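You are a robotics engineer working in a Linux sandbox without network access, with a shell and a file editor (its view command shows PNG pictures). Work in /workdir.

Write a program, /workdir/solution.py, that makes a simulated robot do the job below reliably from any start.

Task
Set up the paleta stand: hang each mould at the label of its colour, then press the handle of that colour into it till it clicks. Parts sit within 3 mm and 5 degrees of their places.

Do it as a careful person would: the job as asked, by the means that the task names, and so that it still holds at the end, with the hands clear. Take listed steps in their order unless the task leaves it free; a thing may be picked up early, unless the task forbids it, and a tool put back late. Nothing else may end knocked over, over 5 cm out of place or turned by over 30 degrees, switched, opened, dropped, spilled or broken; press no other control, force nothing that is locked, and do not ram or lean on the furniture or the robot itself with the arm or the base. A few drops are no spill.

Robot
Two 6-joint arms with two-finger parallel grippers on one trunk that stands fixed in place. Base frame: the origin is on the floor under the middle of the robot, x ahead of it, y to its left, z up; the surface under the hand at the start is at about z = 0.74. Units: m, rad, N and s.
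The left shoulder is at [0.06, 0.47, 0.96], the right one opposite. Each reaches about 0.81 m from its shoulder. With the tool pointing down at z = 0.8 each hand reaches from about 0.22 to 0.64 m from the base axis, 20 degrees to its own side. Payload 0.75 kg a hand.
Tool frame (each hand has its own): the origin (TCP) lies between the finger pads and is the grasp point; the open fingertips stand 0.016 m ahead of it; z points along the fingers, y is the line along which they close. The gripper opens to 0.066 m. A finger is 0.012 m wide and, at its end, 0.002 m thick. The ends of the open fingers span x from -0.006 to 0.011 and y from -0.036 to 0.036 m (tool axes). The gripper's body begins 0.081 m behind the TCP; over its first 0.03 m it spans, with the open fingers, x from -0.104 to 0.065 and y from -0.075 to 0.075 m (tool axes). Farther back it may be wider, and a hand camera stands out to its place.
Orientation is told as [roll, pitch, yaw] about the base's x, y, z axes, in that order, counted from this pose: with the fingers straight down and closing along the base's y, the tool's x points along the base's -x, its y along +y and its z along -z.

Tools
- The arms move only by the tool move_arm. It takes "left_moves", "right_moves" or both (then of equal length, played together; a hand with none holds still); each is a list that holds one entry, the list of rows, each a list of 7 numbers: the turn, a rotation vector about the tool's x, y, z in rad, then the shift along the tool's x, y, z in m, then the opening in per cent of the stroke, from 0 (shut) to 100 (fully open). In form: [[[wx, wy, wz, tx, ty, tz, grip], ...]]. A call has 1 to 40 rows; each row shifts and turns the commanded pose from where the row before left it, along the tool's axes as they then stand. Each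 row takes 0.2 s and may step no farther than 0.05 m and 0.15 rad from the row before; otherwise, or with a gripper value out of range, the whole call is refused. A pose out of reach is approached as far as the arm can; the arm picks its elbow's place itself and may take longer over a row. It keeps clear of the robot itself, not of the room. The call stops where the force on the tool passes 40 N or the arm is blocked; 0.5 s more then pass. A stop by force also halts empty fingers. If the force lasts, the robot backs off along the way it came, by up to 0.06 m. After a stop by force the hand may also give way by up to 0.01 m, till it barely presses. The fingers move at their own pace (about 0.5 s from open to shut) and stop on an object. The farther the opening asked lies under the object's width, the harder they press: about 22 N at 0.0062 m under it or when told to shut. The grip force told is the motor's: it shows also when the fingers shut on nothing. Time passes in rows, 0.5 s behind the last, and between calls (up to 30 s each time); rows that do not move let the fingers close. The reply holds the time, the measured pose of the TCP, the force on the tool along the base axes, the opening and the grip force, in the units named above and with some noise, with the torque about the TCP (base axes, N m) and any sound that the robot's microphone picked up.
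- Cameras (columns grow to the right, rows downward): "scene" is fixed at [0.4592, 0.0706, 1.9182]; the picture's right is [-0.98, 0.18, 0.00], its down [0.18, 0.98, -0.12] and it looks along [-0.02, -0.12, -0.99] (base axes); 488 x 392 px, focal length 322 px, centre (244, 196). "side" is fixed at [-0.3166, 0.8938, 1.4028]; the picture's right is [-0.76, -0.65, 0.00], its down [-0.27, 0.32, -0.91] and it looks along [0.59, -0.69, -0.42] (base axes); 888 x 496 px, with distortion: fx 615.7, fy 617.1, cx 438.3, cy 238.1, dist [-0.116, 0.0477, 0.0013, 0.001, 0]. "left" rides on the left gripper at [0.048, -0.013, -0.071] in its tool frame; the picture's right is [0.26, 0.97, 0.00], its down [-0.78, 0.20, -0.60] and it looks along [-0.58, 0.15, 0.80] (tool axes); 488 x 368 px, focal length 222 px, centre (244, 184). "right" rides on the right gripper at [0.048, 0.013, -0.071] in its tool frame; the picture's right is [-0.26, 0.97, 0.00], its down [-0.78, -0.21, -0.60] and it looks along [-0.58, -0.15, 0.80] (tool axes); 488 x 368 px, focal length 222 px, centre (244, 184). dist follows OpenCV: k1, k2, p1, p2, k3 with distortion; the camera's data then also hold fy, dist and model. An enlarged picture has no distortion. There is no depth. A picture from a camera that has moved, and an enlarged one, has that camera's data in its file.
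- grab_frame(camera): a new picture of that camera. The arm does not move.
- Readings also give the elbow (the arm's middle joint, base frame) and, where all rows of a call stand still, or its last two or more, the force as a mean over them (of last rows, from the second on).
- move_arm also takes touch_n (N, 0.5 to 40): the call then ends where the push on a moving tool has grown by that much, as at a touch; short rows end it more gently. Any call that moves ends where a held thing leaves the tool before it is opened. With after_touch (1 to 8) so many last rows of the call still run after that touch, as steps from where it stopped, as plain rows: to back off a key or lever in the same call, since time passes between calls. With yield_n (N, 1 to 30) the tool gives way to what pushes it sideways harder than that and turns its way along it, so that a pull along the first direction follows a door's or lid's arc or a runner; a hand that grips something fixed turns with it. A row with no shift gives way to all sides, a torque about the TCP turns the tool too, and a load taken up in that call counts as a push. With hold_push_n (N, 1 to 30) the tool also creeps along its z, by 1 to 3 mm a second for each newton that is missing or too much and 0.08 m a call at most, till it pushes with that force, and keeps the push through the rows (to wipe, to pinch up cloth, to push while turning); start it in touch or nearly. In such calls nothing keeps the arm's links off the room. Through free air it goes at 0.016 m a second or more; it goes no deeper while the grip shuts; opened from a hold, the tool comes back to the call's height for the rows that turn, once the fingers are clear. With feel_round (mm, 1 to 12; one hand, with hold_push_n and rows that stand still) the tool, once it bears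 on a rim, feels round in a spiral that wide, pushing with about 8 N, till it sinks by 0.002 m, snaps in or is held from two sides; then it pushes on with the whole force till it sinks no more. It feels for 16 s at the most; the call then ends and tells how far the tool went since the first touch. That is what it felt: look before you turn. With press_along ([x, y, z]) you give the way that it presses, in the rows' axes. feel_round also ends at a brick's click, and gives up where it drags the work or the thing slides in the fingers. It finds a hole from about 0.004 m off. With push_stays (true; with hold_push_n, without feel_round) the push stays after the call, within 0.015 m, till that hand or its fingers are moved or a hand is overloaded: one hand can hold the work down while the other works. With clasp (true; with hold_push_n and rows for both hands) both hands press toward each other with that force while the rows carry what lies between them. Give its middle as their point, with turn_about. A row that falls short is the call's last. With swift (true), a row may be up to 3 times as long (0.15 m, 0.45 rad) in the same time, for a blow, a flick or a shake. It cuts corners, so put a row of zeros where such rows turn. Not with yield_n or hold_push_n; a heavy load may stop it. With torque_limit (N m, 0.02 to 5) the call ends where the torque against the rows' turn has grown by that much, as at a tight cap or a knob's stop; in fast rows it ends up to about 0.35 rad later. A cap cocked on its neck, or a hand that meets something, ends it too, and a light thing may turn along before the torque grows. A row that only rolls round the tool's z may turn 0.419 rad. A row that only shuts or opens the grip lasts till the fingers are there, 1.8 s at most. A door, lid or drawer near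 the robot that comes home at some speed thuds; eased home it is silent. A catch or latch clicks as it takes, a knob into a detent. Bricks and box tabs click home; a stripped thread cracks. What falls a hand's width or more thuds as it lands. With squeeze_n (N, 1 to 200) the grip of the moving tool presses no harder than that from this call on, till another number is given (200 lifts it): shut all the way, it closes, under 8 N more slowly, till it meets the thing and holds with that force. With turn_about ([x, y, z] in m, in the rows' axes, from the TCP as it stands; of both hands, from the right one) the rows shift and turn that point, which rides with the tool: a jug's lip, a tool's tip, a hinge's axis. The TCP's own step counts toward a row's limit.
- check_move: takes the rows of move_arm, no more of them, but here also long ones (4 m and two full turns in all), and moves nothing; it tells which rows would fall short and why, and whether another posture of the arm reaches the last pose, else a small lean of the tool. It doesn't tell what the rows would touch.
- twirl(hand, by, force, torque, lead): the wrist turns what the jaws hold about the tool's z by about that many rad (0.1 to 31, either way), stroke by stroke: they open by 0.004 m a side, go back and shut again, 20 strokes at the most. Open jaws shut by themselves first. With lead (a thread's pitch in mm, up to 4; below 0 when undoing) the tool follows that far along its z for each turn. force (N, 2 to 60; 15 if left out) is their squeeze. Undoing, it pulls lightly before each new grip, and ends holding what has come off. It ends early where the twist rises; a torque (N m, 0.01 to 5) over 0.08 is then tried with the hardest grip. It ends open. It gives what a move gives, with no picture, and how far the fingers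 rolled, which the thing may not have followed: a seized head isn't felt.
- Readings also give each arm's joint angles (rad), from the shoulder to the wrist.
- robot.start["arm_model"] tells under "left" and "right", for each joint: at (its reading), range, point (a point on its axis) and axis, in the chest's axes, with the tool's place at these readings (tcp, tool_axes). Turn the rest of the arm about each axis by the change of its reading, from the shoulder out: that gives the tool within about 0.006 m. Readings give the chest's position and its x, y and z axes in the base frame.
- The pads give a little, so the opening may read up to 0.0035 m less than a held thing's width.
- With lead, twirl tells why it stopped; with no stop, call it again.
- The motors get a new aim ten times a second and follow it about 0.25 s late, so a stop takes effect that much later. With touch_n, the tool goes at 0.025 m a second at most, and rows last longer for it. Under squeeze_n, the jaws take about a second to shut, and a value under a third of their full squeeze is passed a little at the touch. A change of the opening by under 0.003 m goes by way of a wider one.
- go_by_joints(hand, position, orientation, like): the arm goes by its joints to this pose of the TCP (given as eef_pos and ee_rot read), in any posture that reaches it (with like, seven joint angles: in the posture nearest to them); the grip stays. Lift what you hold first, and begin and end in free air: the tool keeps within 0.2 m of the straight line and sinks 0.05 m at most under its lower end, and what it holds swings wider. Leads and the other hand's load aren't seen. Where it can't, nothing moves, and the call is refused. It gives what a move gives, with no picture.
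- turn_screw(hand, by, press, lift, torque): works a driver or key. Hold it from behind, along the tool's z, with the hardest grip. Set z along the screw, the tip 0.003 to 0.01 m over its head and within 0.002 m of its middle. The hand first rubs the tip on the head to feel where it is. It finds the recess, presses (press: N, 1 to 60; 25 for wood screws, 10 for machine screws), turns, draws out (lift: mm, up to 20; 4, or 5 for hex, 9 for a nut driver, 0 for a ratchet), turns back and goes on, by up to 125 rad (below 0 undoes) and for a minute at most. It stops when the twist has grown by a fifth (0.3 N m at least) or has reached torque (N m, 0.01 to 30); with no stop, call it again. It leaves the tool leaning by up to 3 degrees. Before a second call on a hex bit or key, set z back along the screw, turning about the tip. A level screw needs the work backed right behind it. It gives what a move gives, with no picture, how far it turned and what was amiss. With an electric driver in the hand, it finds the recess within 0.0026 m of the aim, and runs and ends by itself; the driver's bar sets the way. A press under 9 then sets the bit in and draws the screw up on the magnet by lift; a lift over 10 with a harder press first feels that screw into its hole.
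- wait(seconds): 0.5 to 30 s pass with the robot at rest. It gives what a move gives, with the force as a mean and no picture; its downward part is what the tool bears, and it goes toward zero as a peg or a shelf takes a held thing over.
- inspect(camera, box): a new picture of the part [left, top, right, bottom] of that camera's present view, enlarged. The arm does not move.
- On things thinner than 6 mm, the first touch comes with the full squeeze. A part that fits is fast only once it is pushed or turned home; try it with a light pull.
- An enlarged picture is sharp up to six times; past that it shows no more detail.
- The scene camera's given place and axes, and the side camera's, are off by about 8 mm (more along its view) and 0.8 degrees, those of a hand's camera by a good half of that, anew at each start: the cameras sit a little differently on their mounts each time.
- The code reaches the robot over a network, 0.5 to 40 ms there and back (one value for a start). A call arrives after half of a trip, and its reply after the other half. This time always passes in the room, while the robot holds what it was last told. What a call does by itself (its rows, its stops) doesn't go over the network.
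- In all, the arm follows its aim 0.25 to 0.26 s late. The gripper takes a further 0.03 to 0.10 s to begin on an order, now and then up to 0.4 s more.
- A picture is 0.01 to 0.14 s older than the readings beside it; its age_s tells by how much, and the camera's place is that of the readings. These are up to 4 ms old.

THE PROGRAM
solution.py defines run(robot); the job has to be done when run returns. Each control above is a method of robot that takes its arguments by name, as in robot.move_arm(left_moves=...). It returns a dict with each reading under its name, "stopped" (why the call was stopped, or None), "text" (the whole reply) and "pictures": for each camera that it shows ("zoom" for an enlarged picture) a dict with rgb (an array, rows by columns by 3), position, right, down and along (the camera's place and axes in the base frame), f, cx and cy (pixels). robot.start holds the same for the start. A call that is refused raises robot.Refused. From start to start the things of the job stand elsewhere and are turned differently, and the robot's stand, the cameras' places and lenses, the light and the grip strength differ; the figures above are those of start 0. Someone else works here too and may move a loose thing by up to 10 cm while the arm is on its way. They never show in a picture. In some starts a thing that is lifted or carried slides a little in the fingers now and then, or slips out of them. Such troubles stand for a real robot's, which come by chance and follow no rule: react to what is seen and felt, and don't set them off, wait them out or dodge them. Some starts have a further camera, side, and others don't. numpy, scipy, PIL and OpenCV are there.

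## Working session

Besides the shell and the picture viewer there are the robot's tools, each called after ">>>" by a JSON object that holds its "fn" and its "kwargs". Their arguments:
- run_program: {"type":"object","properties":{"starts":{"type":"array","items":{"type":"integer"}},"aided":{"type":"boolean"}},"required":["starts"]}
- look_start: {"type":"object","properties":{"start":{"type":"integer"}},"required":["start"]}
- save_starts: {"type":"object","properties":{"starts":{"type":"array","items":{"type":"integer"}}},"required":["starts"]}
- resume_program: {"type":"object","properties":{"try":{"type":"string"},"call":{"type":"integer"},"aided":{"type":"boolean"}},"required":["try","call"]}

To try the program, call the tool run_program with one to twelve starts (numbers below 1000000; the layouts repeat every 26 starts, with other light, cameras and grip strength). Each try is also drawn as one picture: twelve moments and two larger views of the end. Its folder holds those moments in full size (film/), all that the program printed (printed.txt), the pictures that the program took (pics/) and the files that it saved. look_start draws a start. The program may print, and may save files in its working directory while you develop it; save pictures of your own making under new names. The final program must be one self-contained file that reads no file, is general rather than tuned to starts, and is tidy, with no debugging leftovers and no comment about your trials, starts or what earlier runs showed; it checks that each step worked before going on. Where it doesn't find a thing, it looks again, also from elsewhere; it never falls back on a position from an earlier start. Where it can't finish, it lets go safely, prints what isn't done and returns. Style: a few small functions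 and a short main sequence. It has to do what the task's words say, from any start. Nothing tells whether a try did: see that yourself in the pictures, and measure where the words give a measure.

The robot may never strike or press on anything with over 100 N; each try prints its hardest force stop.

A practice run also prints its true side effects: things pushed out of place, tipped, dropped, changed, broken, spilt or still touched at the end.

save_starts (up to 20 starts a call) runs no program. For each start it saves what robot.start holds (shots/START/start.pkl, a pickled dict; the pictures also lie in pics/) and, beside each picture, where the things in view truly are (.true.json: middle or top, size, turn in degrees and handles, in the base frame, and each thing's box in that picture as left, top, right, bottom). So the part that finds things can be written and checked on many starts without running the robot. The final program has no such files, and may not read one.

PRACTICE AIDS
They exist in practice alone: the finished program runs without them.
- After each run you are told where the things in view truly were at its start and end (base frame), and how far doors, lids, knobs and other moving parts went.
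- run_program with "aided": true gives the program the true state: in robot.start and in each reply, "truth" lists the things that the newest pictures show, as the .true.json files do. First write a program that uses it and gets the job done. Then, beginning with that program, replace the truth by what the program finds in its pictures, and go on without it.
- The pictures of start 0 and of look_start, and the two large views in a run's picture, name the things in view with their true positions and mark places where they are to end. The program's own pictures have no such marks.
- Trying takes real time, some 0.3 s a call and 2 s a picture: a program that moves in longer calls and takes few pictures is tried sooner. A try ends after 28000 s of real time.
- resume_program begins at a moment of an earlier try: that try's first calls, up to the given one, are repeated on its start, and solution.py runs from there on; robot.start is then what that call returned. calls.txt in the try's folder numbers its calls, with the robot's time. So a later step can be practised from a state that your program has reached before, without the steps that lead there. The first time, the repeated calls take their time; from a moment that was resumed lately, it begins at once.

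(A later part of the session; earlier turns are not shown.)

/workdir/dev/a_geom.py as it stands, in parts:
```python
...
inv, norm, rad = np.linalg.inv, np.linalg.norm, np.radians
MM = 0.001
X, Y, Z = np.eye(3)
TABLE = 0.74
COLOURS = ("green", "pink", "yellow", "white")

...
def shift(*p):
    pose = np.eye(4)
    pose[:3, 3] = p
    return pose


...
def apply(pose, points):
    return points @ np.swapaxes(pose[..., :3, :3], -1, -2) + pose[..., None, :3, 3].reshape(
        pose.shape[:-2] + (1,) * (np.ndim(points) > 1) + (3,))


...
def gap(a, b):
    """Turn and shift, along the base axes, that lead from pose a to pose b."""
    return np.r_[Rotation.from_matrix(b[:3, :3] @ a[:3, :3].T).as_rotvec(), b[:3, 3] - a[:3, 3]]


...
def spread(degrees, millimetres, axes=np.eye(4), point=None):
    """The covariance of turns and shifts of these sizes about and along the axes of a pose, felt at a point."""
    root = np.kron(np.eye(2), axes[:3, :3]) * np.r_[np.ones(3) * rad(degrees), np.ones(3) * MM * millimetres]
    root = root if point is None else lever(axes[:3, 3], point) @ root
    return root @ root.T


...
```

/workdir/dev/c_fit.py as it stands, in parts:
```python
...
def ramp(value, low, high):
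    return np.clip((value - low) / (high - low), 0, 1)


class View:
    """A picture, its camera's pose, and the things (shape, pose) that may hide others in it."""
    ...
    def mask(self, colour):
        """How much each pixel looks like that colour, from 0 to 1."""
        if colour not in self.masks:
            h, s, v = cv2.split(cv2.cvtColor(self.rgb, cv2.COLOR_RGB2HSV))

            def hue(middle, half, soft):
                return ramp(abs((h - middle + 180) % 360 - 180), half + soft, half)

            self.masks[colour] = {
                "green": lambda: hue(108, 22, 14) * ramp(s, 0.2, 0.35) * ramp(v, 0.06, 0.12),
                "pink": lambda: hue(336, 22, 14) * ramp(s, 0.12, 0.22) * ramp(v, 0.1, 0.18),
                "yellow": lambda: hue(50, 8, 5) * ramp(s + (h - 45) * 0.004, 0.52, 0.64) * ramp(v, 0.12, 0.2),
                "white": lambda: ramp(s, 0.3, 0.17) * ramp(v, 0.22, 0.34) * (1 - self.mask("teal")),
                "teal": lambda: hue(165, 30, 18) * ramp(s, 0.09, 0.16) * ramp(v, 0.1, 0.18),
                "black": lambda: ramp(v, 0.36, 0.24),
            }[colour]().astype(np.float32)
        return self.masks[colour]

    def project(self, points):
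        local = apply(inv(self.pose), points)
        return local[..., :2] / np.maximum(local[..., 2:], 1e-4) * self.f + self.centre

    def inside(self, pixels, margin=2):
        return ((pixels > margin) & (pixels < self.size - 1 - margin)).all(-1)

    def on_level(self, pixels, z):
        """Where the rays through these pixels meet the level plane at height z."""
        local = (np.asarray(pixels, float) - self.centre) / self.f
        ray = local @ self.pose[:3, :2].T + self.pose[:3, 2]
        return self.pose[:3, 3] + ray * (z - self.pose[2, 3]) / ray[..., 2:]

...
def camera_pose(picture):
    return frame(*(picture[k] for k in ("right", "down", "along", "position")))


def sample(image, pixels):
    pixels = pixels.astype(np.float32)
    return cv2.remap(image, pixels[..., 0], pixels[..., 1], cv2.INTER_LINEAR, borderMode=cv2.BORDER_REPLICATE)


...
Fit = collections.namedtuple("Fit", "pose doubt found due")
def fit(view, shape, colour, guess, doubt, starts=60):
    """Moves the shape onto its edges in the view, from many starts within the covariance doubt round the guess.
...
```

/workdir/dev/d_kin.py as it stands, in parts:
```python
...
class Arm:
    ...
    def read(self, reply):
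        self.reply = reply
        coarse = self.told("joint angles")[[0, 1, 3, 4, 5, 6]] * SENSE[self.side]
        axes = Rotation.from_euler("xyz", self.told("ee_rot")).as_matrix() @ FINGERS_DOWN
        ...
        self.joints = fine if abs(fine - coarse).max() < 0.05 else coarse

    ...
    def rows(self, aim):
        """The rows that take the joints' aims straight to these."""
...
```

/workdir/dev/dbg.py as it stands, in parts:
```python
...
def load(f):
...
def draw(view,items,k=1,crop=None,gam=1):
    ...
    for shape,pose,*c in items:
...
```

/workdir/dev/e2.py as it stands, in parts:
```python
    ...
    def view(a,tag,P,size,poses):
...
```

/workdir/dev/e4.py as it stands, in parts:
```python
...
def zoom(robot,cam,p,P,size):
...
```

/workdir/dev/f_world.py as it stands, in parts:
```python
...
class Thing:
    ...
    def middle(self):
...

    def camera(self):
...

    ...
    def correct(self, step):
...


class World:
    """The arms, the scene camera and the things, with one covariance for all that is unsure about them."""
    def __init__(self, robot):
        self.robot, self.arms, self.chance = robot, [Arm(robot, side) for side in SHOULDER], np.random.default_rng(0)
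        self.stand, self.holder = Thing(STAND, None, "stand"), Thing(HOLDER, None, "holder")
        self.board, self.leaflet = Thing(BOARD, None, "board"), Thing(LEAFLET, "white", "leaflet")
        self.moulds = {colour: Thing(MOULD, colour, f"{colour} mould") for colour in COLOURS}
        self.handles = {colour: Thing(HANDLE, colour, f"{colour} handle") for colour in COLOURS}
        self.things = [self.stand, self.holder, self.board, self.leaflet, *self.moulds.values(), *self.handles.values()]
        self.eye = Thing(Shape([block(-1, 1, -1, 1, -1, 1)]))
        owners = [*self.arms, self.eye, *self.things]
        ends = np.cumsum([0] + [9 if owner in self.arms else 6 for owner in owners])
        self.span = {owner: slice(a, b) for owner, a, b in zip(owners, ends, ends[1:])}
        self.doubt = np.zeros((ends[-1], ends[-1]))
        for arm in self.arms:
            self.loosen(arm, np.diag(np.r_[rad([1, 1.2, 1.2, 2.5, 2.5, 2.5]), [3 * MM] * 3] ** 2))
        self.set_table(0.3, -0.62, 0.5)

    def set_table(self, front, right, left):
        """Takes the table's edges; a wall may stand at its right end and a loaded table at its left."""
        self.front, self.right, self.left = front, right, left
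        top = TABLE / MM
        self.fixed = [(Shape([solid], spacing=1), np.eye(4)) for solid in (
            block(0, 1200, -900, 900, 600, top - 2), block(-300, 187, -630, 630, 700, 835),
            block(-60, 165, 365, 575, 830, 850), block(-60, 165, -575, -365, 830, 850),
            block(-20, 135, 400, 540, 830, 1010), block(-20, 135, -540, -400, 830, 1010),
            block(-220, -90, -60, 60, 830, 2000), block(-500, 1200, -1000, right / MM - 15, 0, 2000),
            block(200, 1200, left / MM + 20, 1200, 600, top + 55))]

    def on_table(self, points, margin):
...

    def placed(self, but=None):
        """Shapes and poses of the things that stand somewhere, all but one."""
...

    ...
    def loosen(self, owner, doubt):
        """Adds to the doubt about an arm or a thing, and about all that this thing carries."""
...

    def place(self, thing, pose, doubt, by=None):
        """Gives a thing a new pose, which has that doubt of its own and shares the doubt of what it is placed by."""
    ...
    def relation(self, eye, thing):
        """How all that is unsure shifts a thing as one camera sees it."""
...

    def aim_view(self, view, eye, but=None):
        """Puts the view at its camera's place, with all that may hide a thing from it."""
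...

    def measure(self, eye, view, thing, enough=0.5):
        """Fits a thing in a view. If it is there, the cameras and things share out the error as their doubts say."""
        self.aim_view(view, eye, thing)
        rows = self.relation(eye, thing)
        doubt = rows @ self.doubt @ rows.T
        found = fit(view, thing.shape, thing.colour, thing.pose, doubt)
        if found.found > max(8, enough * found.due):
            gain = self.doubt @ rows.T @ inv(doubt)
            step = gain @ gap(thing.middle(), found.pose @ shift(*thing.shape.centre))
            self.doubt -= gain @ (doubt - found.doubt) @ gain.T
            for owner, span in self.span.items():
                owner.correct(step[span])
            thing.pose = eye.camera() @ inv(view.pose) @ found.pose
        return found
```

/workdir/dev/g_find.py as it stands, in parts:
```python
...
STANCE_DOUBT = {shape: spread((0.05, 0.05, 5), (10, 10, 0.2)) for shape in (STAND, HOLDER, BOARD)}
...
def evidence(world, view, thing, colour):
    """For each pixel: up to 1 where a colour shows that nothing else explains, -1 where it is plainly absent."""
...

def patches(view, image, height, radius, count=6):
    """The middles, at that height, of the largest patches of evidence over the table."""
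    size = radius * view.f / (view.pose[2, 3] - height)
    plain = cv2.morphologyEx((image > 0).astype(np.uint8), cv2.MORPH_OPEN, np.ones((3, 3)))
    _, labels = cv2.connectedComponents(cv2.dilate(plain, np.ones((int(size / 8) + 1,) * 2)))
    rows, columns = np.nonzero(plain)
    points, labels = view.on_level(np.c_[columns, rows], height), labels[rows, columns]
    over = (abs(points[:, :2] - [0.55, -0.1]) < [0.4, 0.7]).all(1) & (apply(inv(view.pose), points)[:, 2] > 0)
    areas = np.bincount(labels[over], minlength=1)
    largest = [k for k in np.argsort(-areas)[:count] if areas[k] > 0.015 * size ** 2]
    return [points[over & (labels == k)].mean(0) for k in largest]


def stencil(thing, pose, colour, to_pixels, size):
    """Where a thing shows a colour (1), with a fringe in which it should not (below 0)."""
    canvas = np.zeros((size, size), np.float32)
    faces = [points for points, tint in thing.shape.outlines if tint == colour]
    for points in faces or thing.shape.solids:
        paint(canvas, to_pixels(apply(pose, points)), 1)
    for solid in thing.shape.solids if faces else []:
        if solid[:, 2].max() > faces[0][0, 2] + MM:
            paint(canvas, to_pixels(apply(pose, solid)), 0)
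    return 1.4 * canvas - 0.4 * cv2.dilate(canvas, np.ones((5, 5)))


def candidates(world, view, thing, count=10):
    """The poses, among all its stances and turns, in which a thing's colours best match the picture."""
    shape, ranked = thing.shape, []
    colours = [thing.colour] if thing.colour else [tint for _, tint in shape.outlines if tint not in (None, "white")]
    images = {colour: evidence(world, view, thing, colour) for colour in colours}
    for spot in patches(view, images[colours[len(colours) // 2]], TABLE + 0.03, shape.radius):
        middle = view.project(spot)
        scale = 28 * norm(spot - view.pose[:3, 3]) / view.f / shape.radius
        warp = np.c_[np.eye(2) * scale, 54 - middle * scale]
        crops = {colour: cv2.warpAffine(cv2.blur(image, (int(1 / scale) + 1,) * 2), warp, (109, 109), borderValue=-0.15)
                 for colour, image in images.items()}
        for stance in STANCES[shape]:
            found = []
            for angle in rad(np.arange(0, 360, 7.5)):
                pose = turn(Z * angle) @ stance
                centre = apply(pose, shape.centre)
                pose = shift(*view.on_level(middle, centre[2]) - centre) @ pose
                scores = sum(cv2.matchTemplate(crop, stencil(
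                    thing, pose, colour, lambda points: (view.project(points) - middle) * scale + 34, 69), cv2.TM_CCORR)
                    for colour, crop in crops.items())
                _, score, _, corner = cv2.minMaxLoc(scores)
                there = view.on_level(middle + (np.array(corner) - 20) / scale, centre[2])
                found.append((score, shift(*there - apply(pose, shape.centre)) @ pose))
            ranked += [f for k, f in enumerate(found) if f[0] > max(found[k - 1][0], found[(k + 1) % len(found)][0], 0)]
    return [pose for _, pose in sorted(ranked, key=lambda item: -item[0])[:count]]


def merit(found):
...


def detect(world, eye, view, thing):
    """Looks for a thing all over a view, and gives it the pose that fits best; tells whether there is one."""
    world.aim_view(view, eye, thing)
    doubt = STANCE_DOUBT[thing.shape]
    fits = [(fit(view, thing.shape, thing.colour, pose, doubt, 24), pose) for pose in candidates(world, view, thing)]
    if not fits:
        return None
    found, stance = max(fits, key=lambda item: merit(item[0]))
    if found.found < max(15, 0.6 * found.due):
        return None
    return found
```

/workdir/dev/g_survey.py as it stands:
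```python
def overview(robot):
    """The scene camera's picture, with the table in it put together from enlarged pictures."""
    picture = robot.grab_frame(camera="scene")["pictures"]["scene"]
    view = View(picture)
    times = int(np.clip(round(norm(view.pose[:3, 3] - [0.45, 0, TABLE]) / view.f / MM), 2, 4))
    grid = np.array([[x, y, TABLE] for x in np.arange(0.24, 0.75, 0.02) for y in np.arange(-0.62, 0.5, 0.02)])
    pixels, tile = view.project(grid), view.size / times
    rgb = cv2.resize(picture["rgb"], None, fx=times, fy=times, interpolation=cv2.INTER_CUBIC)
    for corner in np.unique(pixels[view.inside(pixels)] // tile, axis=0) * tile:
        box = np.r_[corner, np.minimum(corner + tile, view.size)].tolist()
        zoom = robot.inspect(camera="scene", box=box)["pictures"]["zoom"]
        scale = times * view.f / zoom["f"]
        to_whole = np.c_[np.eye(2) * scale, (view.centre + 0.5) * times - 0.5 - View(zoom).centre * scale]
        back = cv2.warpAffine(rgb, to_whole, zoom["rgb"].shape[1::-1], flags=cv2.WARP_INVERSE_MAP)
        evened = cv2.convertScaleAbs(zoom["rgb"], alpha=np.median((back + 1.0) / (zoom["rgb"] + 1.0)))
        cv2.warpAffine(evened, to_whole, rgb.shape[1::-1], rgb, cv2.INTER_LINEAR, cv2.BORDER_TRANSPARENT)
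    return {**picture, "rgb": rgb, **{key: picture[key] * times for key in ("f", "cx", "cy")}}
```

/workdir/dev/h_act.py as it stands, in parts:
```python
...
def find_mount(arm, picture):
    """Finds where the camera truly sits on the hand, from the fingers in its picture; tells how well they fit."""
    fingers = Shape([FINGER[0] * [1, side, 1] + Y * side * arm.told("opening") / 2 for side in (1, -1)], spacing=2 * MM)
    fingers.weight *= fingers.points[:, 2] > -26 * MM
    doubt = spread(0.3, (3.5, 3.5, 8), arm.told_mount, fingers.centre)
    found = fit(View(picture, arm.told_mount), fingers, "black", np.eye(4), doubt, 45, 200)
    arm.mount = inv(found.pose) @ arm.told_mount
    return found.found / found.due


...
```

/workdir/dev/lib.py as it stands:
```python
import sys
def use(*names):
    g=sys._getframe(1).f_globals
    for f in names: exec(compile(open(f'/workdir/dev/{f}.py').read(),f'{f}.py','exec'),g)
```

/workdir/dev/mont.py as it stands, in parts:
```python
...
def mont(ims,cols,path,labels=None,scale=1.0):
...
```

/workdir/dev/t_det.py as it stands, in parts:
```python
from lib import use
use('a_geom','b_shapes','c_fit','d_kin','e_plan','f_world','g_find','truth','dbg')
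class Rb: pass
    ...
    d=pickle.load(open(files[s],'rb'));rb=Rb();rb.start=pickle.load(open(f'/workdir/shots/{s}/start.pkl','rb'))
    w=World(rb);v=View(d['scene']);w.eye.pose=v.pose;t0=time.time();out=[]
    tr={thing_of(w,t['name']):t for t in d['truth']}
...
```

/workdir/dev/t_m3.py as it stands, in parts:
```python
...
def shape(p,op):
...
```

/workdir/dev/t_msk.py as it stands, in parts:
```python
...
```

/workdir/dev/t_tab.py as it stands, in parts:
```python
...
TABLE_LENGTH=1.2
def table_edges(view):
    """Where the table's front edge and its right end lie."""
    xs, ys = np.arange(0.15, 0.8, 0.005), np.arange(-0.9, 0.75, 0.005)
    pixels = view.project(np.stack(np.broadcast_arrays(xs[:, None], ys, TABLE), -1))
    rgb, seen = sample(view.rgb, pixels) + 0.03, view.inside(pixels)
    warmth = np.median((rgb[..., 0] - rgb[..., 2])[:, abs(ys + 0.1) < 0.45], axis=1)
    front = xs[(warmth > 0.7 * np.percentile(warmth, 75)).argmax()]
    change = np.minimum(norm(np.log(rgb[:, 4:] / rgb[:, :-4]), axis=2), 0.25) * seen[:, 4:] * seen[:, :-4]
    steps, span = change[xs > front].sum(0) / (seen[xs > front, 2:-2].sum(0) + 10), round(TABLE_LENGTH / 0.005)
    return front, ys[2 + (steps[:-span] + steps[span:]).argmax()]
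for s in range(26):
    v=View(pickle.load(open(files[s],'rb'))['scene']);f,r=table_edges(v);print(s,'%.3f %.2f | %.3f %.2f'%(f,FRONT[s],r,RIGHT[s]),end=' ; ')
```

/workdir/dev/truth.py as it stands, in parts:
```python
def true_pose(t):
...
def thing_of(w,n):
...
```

```bash
cd /workdir/dev; python3 - <<'E'
s=open('t_tab.py').read()
fn=s[s.index('def table_edges'):s.index('for s in range(26)')]
g=open('g_survey.py').read()
g=g.replace('''        evened = cv2.convertScaleAbs(zoom["rgb"], alpha=np.median((back + 1.0) / (zoom["rgb"] + 1.0)))
''','''        evened = (zoom["rgb"] * np.median((back + 1.0) / (zoom["rgb"] + 1.0), axis=(0, 1))).clip(0, 255).astype(np.uint8)
''')
open('g_survey.py','w').write(g+'\n\n'+fn)
a=open('a_geom.py').read().replace('TABLE = 0.74\n','TABLE, TABLE_LENGTH = 0.74, 1.2\n');open('a_geom.py','w').write(a)
f=open('f_world.py').read()
f=f.replace('self.set_table(0.3, -0.62, 0.5)','self.set_table(0.3, -0.62)').replace('def set_table(self, front, right, left):','def set_table(self, front, right):').replace('self.front, self.right, self.left = front, right, left','self.front, self.right, self.left = front, right, right + TABLE_LENGTH').replace('left / MM + 20','self.left / MM + 20')
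open('f_world.py','w').write(f)
c=open('c_fit.py').read()
c=c.replace('hue(50, 8, 5) * ramp(s + (h - 45) * 0.004, 0.52, 0.64) * ramp(v, 0.12, 0.2)','hue(51, 9, 5) * ramp(s + (h - 45) * 0.025, 0.5, 0.62) * ramp(s, 0.22, 0.32) * ramp(v, 0.12, 0.2)')
open('c_fit.py','w').write(c)
h=open('h_act.py').read().replace('doubt, 45, 200)','doubt, 200)');open('h_act.py','w').write(h)
g=open('g_find.py').read()
g=g.replace('def patches(view, image','def patches(world, view, image').replace('patches(view, images','patches(world, view, images')
a=g.index('    plain = cv2.morph');b=g.index('    areas =')
g=g[:a]+'''    rows, columns = np.nonzero(cv2.morphologyEx((image > 0).astype(np.uint8), cv2.MORPH_OPEN, np.ones((3, 3))))
    points = view.on_level(np.c_[columns, rows], height)
    over = world.on_table(points, 0.015) & (points[:, 0] < 1) & (apply(inv(view.pose), points)[:, 2] > 0)
    plain = np.zeros(image.shape, np.uint8)
    plain[rows[over], columns[over]] = 1
    labels = cv2.connectedComponents(cv2.dilate(plain, np.ones((int(size / 8) + 1,) * 2)))[1][rows, columns]
'''+g[b:]
open('g_find.py','w').write(g)
t=open('t_det.py').read().replace("'g_find'","'g_survey','g_find'").replace("w.eye.pose=v.pose;","w.eye.pose=v.pose;w.set_table(*table_edges(v));")
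open('t_det.py','w').write(t)
E
export OMP_NUM_THREADS=1 OPENBLAS_NUM_THREADS=1; python3 t_m4.py; (python3 t_det.py 0 1 2 3 4 5 6 7 8 9 10 11 12 > ../tmp/o1 & python3 t_det.py 13 14 15 16 17 18 19 20 21 22 23 24 25 > ../tmp/o2; wait); cat ../tmp/o1 ../tmp/o2
```

```text
[1.   0.99 0.99 0.99 0.99 0.99 0.99 1.   1.   0.99 1.   0.99 1.   0.98 1.   1.   1.   0.99 1.   1.   0.99 0.98 1.   0.99 0.99 1.   1.   1.   1.   1.   1.   0.98 1.
 0.99 0.98 1.   1.   1.   1.   1.   1.   1.   1.   1.   1.   1.   1.   1.   0.98 0.99 1.   1.  ] 3.998549461364746
0 6s le:1.00 st:0.99 ho:0.75 bo:0.90 gm:1.00 pm:0.98 ym:0.98 wm:0.92 gh:0.98 ph:0.93 yh:0.91 wh:1.00
1 8s le:1.00 st:0.79 ho:0.94 bo:0.87 gm:0.98 pm:1.00 ym:0.87 wm:0.99 gh:0.97 ph:0.94 yh:0.94 wh:1.00
2 8s le:0.98 st:0.74 ho:0.76 bo:0.83 gm:0.97 pm:0.99 ym:0.88 wm:0.81 gh:0.81 ph:0.97 yh:0.97 wh:0.99
3 17s le:NONE st:0.84 ho:0.80 bo:0.62 gm:0.99 pm:0.95 ym:0.93 wm:0.97 gh:0.98 ph:0.96 yh:1.00 wh:0.99
4 7s le:1.00 st:0.92 ho:0.68 bo:0.64 gm:0.99 pm:0.95 ym:0.97 wm:0.94 gh:0.99 ph:0.97 yh:0.95 wh:0.97
5 9s le:1.00 st:0.73 ho:NONE bo:0.78 gm:0.96 pm:0.93 ym:0.95 wm:0.91 gh:0.96(-3 0 t13/0) ph:0.96 yh:0.73 wh:NONE
6 8s le:0.86 st:0.70 ho:0.71 bo:0.97 gm:1.00 pm:0.98 ym:1.00 wm:0.82 gh:1.00(-7 -4 t9/0) ph:0.98(-2 2 t102/90) yh:1.00 wh:0.99
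7 15s le:0.66 st:NONE ho:0.86 bo:0.94 gm:0.90(-16 3 t88/90) pm:0.89(-16 4 t89/90) ym:0.95(-16 2 t89/90) wm:0.86(-21 5 t86/90) gh:0.96(-19 -2 t105/105) ph:0.93(-19 -4 t92/105) yh:0.93(-20 -1 t103/105) wh:NONE
8 9s le:1.00 st:0.77 ho:0.73 bo:NONE gm:1.00 pm:0.98 ym:1.00 wm:0.90 gh:0.99 ph:0.92 yh:0.87 wh:0.99
9 7s le:0.89 st:0.87 ho:0.76 bo:0.97 gm:1.00 pm:0.97 ym:1.00 wm:0.90 gh:0.96 ph:1.00 yh:0.98 wh:0.99
10 7s le:1.00 st:0.90 ho:0.76 bo:0.81 gm:0.97 pm:0.97 ym:0.87 wm:0.95 gh:0.93(-6 0 t1/12) ph:0.92 yh:0.95 wh:NONE
11 7s le:0.78 st:0.94 ho:NONE bo:0.77 gm:0.98 pm:0.97 ym:1.00 wm:0.99 gh:0.89 ph:0.90 yh:0.89 wh:0.96
12 7s le:1.00 st:0.79 ho:0.81 bo:NONE gm:1.00 pm:1.00 ym:0.94 wm:0.98 gh:0.82 ph:0.92 yh:0.88 wh:1.00
13 7s le:1.00 st:0.95 ho:0.83 bo:0.82 gm:0.97 pm:0.99 ym:1.00 wm:0.89 gh:0.95 ph:0.94 yh:0.99 wh:1.00
14 7s le:1.00 st:0.80 ho:0.69 bo:0.80 gm:0.99 pm:0.98 ym:0.95 wm:0.86 gh:0.87 ph:0.95 yh:0.92 wh:NONE
15 9s le:0.83 st:NONE ho:NONE bo:NONE gm:0.98(19 0 t88/90) pm:0.77(17 0 t87/90) ym:0.95(19 0 t88/90) wm:0.91(18 0 t87/90) gh:0.99(22 2 t15/0) ph:0.92(22 7 t89/90) yh:0.99(26 2 t12/0) wh:0.97(21 7 t97/105)
16 10s le:1.00 st:0.83 ho:0.84 bo:NONE gm:1.00 pm:1.00 ym:0.98 wm:0.94 gh:1.00 ph:1.00 yh:0.85 wh:0.95
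17 9s le:0.94 st:0.87 ho:0.89 bo:NONE gm:1.00 pm:0.93 ym:0.97 wm:0.95 gh:0.96 ph:1.00 yh:0.90 wh:0.98
18 8s le:1.00 st:0.75 ho:0.60(31 25 t0/0) bo:NONE gm:1.00 pm:0.96 ym:0.79 wm:0.84 gh:1.00 ph:0.93 yh:1.00 wh:0.80
19 8s le:0.96 st:0.89 ho:0.83 bo:0.97 gm:1.00 pm:0.96 ym:0.99 wm:0.92 gh:0.99 ph:1.00(4 -2 t14/3) yh:0.99 wh:0.99
20 9s le:1.00 st:0.76 ho:NONE bo:0.71 gm:1.00 pm:0.93 ym:0.96 wm:0.97 gh:0.89(0 -1 t108/6) ph:NONE yh:0.96 wh:0.99
21 7s le:0.80 st:0.91 ho:0.79 bo:0.98 gm:1.00 pm:1.00 ym:0.99 wm:0.97 gh:0.94 ph:1.00 yh:0.86(-2 0 t53/98) wh:1.00
22 8s le:1.00 st:0.95 ho:0.65 bo:NONE gm:0.99 pm:0.99 ym:0.87 wm:0.95 gh:0.99 ph:0.97 yh:0.99 wh:0.95
23 9s le:1.00 st:0.95 ho:NONE bo:NONE gm:1.00 pm:0.98 ym:1.00 wm:0.97 gh:0.97 ph:0.98 yh:0.95 wh:0.96
24 7s le:0.80 st:0.79 ho:0.83 bo:0.84 gm:0.98 pm:1.00 ym:0.87 wm:0.92 gh:0.97 ph:1.00 yh:1.00 wh:1.00
25 6s le:1.00 st:0.88 ho:0.89 bo:0.98 gm:0.98 pm:0.96 ym:0.90 wm:0.86 gh:0.92 ph:0.93 yh:0.98 wh:1.00
```

```bash
cd /workdir/dev; cat > t_col.py <<'E'
from lib import use
use('a_geom','b_shapes','c_fit','d_kin','e_plan','f_world','g_survey','g_find','truth','dbg')
files={int(f[-12:-10])%26:f for f in glob.glob('/workdir/runs/01[456]*/scene.pkl')}
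def hsv(c): return cv2.cvtColor(np.float32(c).reshape(1,1,3),cv2.COLOR_RGB2HSV)[0,0]
ims=[]
for s in range(26):
    d=pickle.load(open(files[s],'rb'));v=View(d['scene']);f,r=table_edges(v)
    g=np.stack(np.broadcast_arrays(np.arange(f+.03,.7,.005)[:,None],np.arange(r+.05,r+1.15,.005),TABLE),-1);px=v.project(g);c=sample(v.rgb,px)[v.inside(px)]
    wood=np.median(c,0);out=[]
    for t in d['truth']:
        if t['name'] in('mould board','handle holder'):
            P=true_pose(t);hx,hy=(.145,.07) if 'board' in t['name'] else (.1,.075)
            g=np.stack(np.broadcast_arrays(np.linspace(-hx,hx,60)[:,None],np.linspace(-hy,hy,30),.01),-1);c=sample(v.rgb,v.project(apply(P,g))).reshape(-1,3)
            H=cv2.cvtColor(c[None],cv2.COLOR_RGB2HSV)[0];k=(c[:,0]<c[:,1]*1.02)&(H[:,1]<.45)&(H[:,2]<.75)&(c[:,2]>c[:,0]*.85)
            m=np.median(c[k],0);out+=[hsv(m).round(2),hsv(m/wood*wood.mean()*np.array([1.33,1,.67])).round(2)]
    print(s,hsv(wood).round(2),(wood/wood.mean()).round(2),*out)
E
python3 t_col.py; python3 t_msk.py 15 23
```

```text
0 [33.6   0.39  0.62] [1.23 1.02 0.75]
1 [38.33  0.31  0.65] [1.17 1.03 0.8 ]
2 [36.86  0.34  0.63] [1.18 1.03 0.79]
3 [36.33  0.31  0.74] [1.17 1.03 0.81]
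4 [37.77  0.42  0.63] [1.24 1.04 0.72]
5 [35.81  0.36  0.62] [1.2  1.03 0.77]
6 [32.77  0.43  0.73] [1.27 1.02 0.72]
7 [36.34  0.4   0.64] [1.23 1.03 0.74]
8 [33.61  0.38  0.66] [1.22 1.02 0.76]
9 [37.49  0.38  0.65] [1.21 1.04 0.75]
10 [34.75  0.43  0.63] [1.26 1.03 0.72]
11 [33.82  0.38  0.66] [1.22 1.02 0.76]
12 [30.06  0.42  0.76] [1.27 1.   0.73]
13 [36.52  0.37  0.7 ] [1.21 1.03 0.76]
14 [37.95  0.39  0.64] [1.22 1.04 0.74]
15 [32.81  0.4   0.94] [1.24 1.02 0.74]
16 [34.52  0.39  0.71] [1.23 1.02 0.75]
17 [32.81  0.43  0.59] [1.27 1.02 0.72]
18 [33.81  0.48  0.72] [1.3  1.03 0.67] [149.17   0.19   0.46] [149.54   0.15   0.44]
19 [34.38  0.41  0.66] [1.24 1.03 0.73]
20 [36.22  0.45  0.66] [1.26 1.04 0.7 ]
21 [35.53  0.42  0.63] [1.24 1.03 0.72]
22 [32.46  0.41  0.63] [1.25 1.01 0.73] [162.94   0.19   0.32] [121.08   0.13   0.32]
23 [33.19  0.37  0.67] [1.22 1.02 0.77]
24 [34.39  0.37  0.75] [1.22 1.02 0.76]
25 [33.38  0.36  0.68] [1.21 1.02 0.78]
```

View /workdir/tmp/a.png

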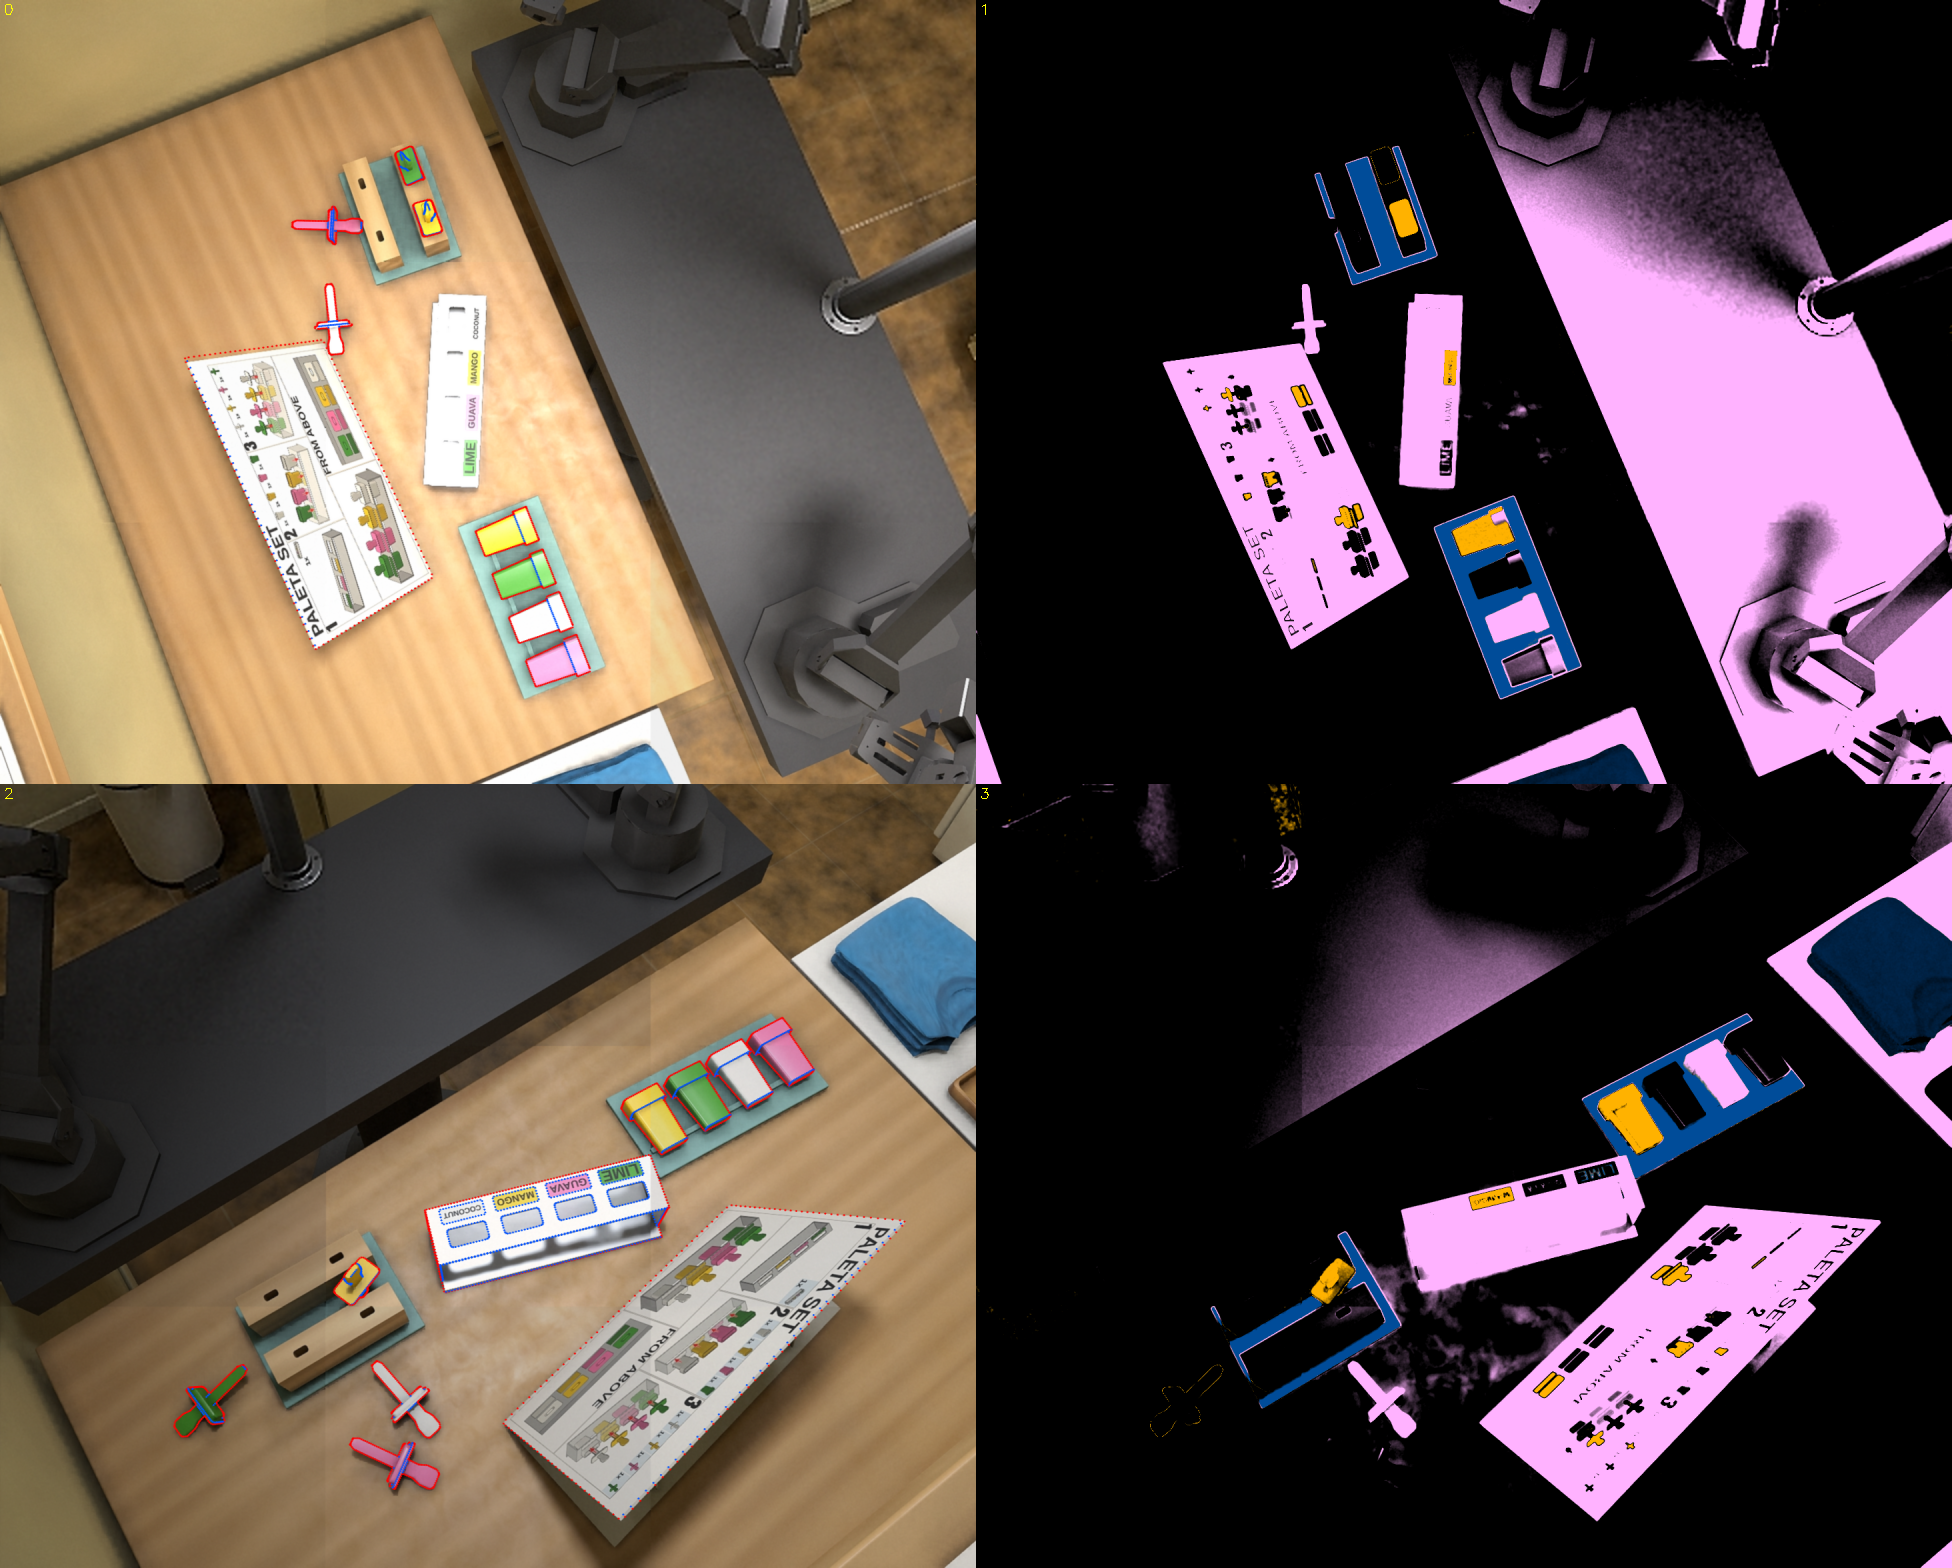

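```bash
cd /workdir/dev; python3 - <<'E'
g=open('g_find.py').read()
a=g.index('def patches');b=g.index('def stencil')
g=g[:a]+'''def patches(world, view, image, radius, count=6):
    """The places over the table round which the most evidence lies, at most one within that radius."""
    xs, ys = np.arange(world.front, 0.95, 0.002), np.arange(world.right, world.left, 0.002)
    points = np.stack(np.broadcast_arrays(xs[:, None], ys, TABLE + 0.03), -1)
    pixels = view.project(points)
    density = cv2.GaussianBlur(sample(image, pixels).clip(0) * view.inside(pixels), (0, 0), 0.3 * radius / 0.002)
    spots, least = [], max(0.01, 0.05 * density.max())
    while density.max() > least and len(spots) < count:
        spots.append(points.reshape(-1, 3)[density.argmax()])
        density[norm(points - spots[-1], axis=2) < 0.9 * radius] = 0
    return spots


'''+g[b:]
g=g.replace("patches(world, view, images[colours[len(colours) // 2]], TABLE + 0.03, shape.radius)","patches(world, view, np.max(list(images.values()), 0), shape.radius)")
a=g.index('def detect')
g=g[:a]+'''def detect(world, eye, view, thing):
    """Looks for a thing all over a view and gives it the pose that fits best, or none."""
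    world.aim_view(view, eye, thing)
    best, stance = Fit(None, None, 0, 0), None
    for pose in candidates(world, view, thing):
        world.place(thing, pose, STANCE_DOUBT[thing.shape])
        found = world.compare(eye, view, thing, 24)
        if merit(found) > merit(best):
            best, stance = found, pose
    thing.pose = None
    if best.found > max(15, 0.6 * best.due):
        world.place(thing, stance, STANCE_DOUBT[thing.shape])
        world.accept(eye, thing, best)
    return best
'''
open('g_find.py','w').write(g)
f=open('f_world.py').read()
a=f.index('    def measure')
f=f[:a]+'''    def compare(self, eye, view, thing, starts=60):
        """Fits a thing in a view, as far from its pose as the doubts allow."""
        self.aim_view(view, eye, thing)
        rows = self.relation(eye, thing)
        return fit(view, thing.shape, thing.colour, thing.pose, rows @ self.doubt @ rows.T, starts)

    def accept(self, eye, thing, found):
        """Takes a fit as true: the cameras and the things share out the error as their doubts say."""
        rows, seen = self.relation(eye, thing), inv(eye.camera()) @ found.pose
        doubt = rows @ self.doubt @ rows.T
        gain = self.doubt @ rows.T @ inv(doubt)
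        step = gain @ gap(thing.middle(), found.pose @ shift(*thing.shape.centre))
        self.doubt -= gain @ (doubt - found.doubt) @ gain.T
        for owner, span in self.span.items():
            owner.correct(step[span])
        thing.pose = eye.camera() @ seen
'''
f=f.replace('''        self.set_table(0.3, -0.62)
''','''        self.eye.pose = camera_pose(robot.start["pictures"]["scene"])
        self.loosen(self.eye, spread(0.6, (6, 6, 14), self.eye.pose))
        self.set_table(0.3, -0.62)
''')
open('f_world.py','w').write(f)
open('t_det.py','w').write('''from lib import use
use('a_geom','b_shapes','c_fit','d_kin','e_plan','f_world','g_survey','g_find','truth','dbg')
class Rb: pass
files={int(f[-12:-10])%26:f for f in glob.glob('/workdir/runs/01[456]*/scene.pkl')}
for s in map(int,sys.argv[1:]):
    d=pickle.load(open(files[s],'rb'));rb=Rb();rb.start=pickle.load(open(f'/workdir/shots/{s}/start.pkl','rb'));rb.start['pictures']['scene']=d['scene']
    w=World(rb);v=View(d['scene']);w.set_table(*table_edges(v));t0=time.time();out=[]
    tr={thing_of(w,t['name']):t for t in d['truth']};F={}
    for k in range(2):
      for t in [w.leaflet,*[t for t in w.things if t is not w.leaflet]]:
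        if t.pose is None: F[t]=detect(w,w.eye,v,t),k
    for t,(f,k) in F.items():
        n=''.join(x[0] for x in t.name.split()) if ' ' in t.name else t.name[:2]
        o='%s%s:%.2f'%(n,'*'*k,f.found/(f.due+1e-9))
        if t.pose is None: out.append(o+'NONE');continue
        if t in tr and t is not w.leaflet:
            e=(t.middle()[:3,3]-tr[t]['centre'])*1000
            if t is w.stand: e0=e*[1,1,0]
            e=e-e0;tl=np.degrees(np.arccos(t.pose[2,2]))
            if norm(e[:2])>12 or abs(e[2])>7 or abs(tl-tr[t]['tilt'])>9: o+='(%d %d %d t%d/%d)'%(*e,tl,tr[t]['tilt'])
        if f.found<.8*f.due or len(o)>8: out.append(o)
    print(s,'%.0fs'%(time.time()-t0),' '.join(out),flush=True)
    pickle.dump({t.name:t.pose for t in w.things},open(f'/workdir/tmp/det{s}.pkl','wb'))
    v.hiders=[];v.pose=w.eye.pose;im=draw(v,w.placed());cv2.imwrite(f'/workdir/tmp/det{s}.png',im[...,::-1])
''')
E
cat > par.sh <<'E'
#!/bin/bash
# par.sh script args... : splits args over two processes
export OMP_NUM_THREADS=1 OPENBLAS_NUM_THREADS=1
s=$1; shift; a=("$@"); h=$(( (${#a[@]}+1)/2 ))
python3 $s "${a[@]:0:$h}" > /workdir/tmp/o1 2>&1 & python3 $s "${a[@]:$h}" > /workdir/tmp/o2 2>&1; wait; cat /workdir/tmp/o1 /workdir/tmp/o2
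E
chmod +x par.sh; ./par.sh t_det.py $(seq 0 25)
```

```text
0 22s wh*:0.00NONE
1 24s st:0.78 gh:0.97(2 3 12 t2/5) wh*:0.00NONE
2 23s wm*:0.54NONE gh:0.80 yh:0.98(-2 -2 -8 t83/83) wh*:0.00NONE
3 21s le:0.74 ho:0.78
4 15s ph:0.98(-7 2 11 t107/105)
5 18s ho:0.76 yh:0.72 wh*:0.00NONE
6 15s st:0.78 ho:0.78 gm:1.00(-1 4 -8 t90/90) gh:1.00(-5 -3 -4 t9/0)
7 20s gm:1.00(-1 3 -11 t85/90) wm:0.74 ph:0.94(-1 -3 -3 t92/105) wh*:0.00NONE
8 20s ym:0.99(2 2 -10 t92/90) wm:0.89(5 4 -10 t93/90) ph:0.96(-2 -4 -3 t93/105) yh:0.88(0 -3 -5 t80/90)
9 25s ho:0.80 yh:0.98(0 -4 -7 t100/100) wh*:0.00NONE
10 20s gh:0.96(-1 -1 0 t27/12) wh*:0.00NONE
11 16s ho:0.79
12 18s le:0.80 st:0.79 gm:0.99(4 5 -9 t83/90) pm:1.00(5 5 -7 t84/90) ym:0.96(2 4 -9 t83/90) wh*:0.00NONE
13 20s yh:0.99(-2 -5 -7 t104/105) wh*:0.00NONE
14 20s ho:0.73 yh:0.91(6 0 10 t4/4)
15 16s st:0.68 pm:0.77
16 18s ho:0.79 gm:1.00(-1 6 -11 t89/90) ym:0.98(-1 5 -9 t90/90) gh:1.00(-3 -2 -5 t9/0) wh*:0.00NONE
17 19s gm:1.00(1 6 -12 t88/90) pm:0.93(2 6 -10 t89/90) ym:0.96(0 5 -11 t88/90) gh:0.97(-4 0 12 t102/105) wh*:0.00NONE
18 18s wm:0.92(-1 5 -7 t90/90)
19 20s ph:1.00(5 -3 2 t13/3) wh*:0.00NONE
20 19s ho:0.80 gh:0.87(-5 9 12 t6/6) ph:1.00(-3 -5 -7 t95/92) wh*:0.47NONE
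21 17s yh:0.85(0 -6 -4 t66/98)
22 23s ym:0.91(-1 3 -8 t87/90) wh*:0.00NONE
23 22s wh*:0.00NONE
24 23s le:0.69 st*:0.79 ym:0.92(0 3 -11 t91/90) wm*:0.46NONE wh*:0.58NONE
25 18s ym:0.90(2 1 -7 t91/90) yh:0.98(0 7 14 t93/90) wh*:0.00NONE
```

```bash
cd /workdir/dev; cat > t_ev.py <<'E'
exec(open('t_det.py').read().split('for s in')[0])
ims=[]
for s in map(int,sys.argv[2:]):
    d=pickle.load(open(files[s],'rb'));rb=Rb();rb.start=pickle.load(open(f'/workdir/shots/{s}/start.pkl','rb'));rb.start['pictures']['scene']=d['scene']
    w=World(rb);v=View(d['scene']);w.set_table(*table_edges(v));P=pickle.load(open(f'/workdir/tmp/det{s}.pkl','rb'))
    for t in w.things: t.pose=P[t.name]
    w.eye.pose=P.get('eye',w.eye.pose)
    t=[t for t in w.things if t.name==sys.argv[1]][0];w.aim_view(v,w.eye,t);e=evidence(w,v,t,t.colour)
    im=cv2.cvtColor(((e+1)*127).astype('u1'),cv2.COLOR_GRAY2RGB)
    for k,p in enumerate(patches(w,v,e,t.shape.radius)): cv2.putText(im,str(k),tuple(v.project(p).astype(int)),0,1.5,(255,0,0),3)
    ims.append(cv2.resize(im,(732,588)))
mont(ims,2,'/workdir/tmp/a.png')
E
sed -i "s/pickle.dump({t.name:t.pose for t in w.things},/pickle.dump({'eye':w.eye.pose,**{t.name:t.pose for t in w.things}},/" t_det.py; ./par.sh t_det.py 0 1 2 9 >/dev/null; python3 t_ev.py "white handle" 0 1 2 9
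```

```text
(no output)
```

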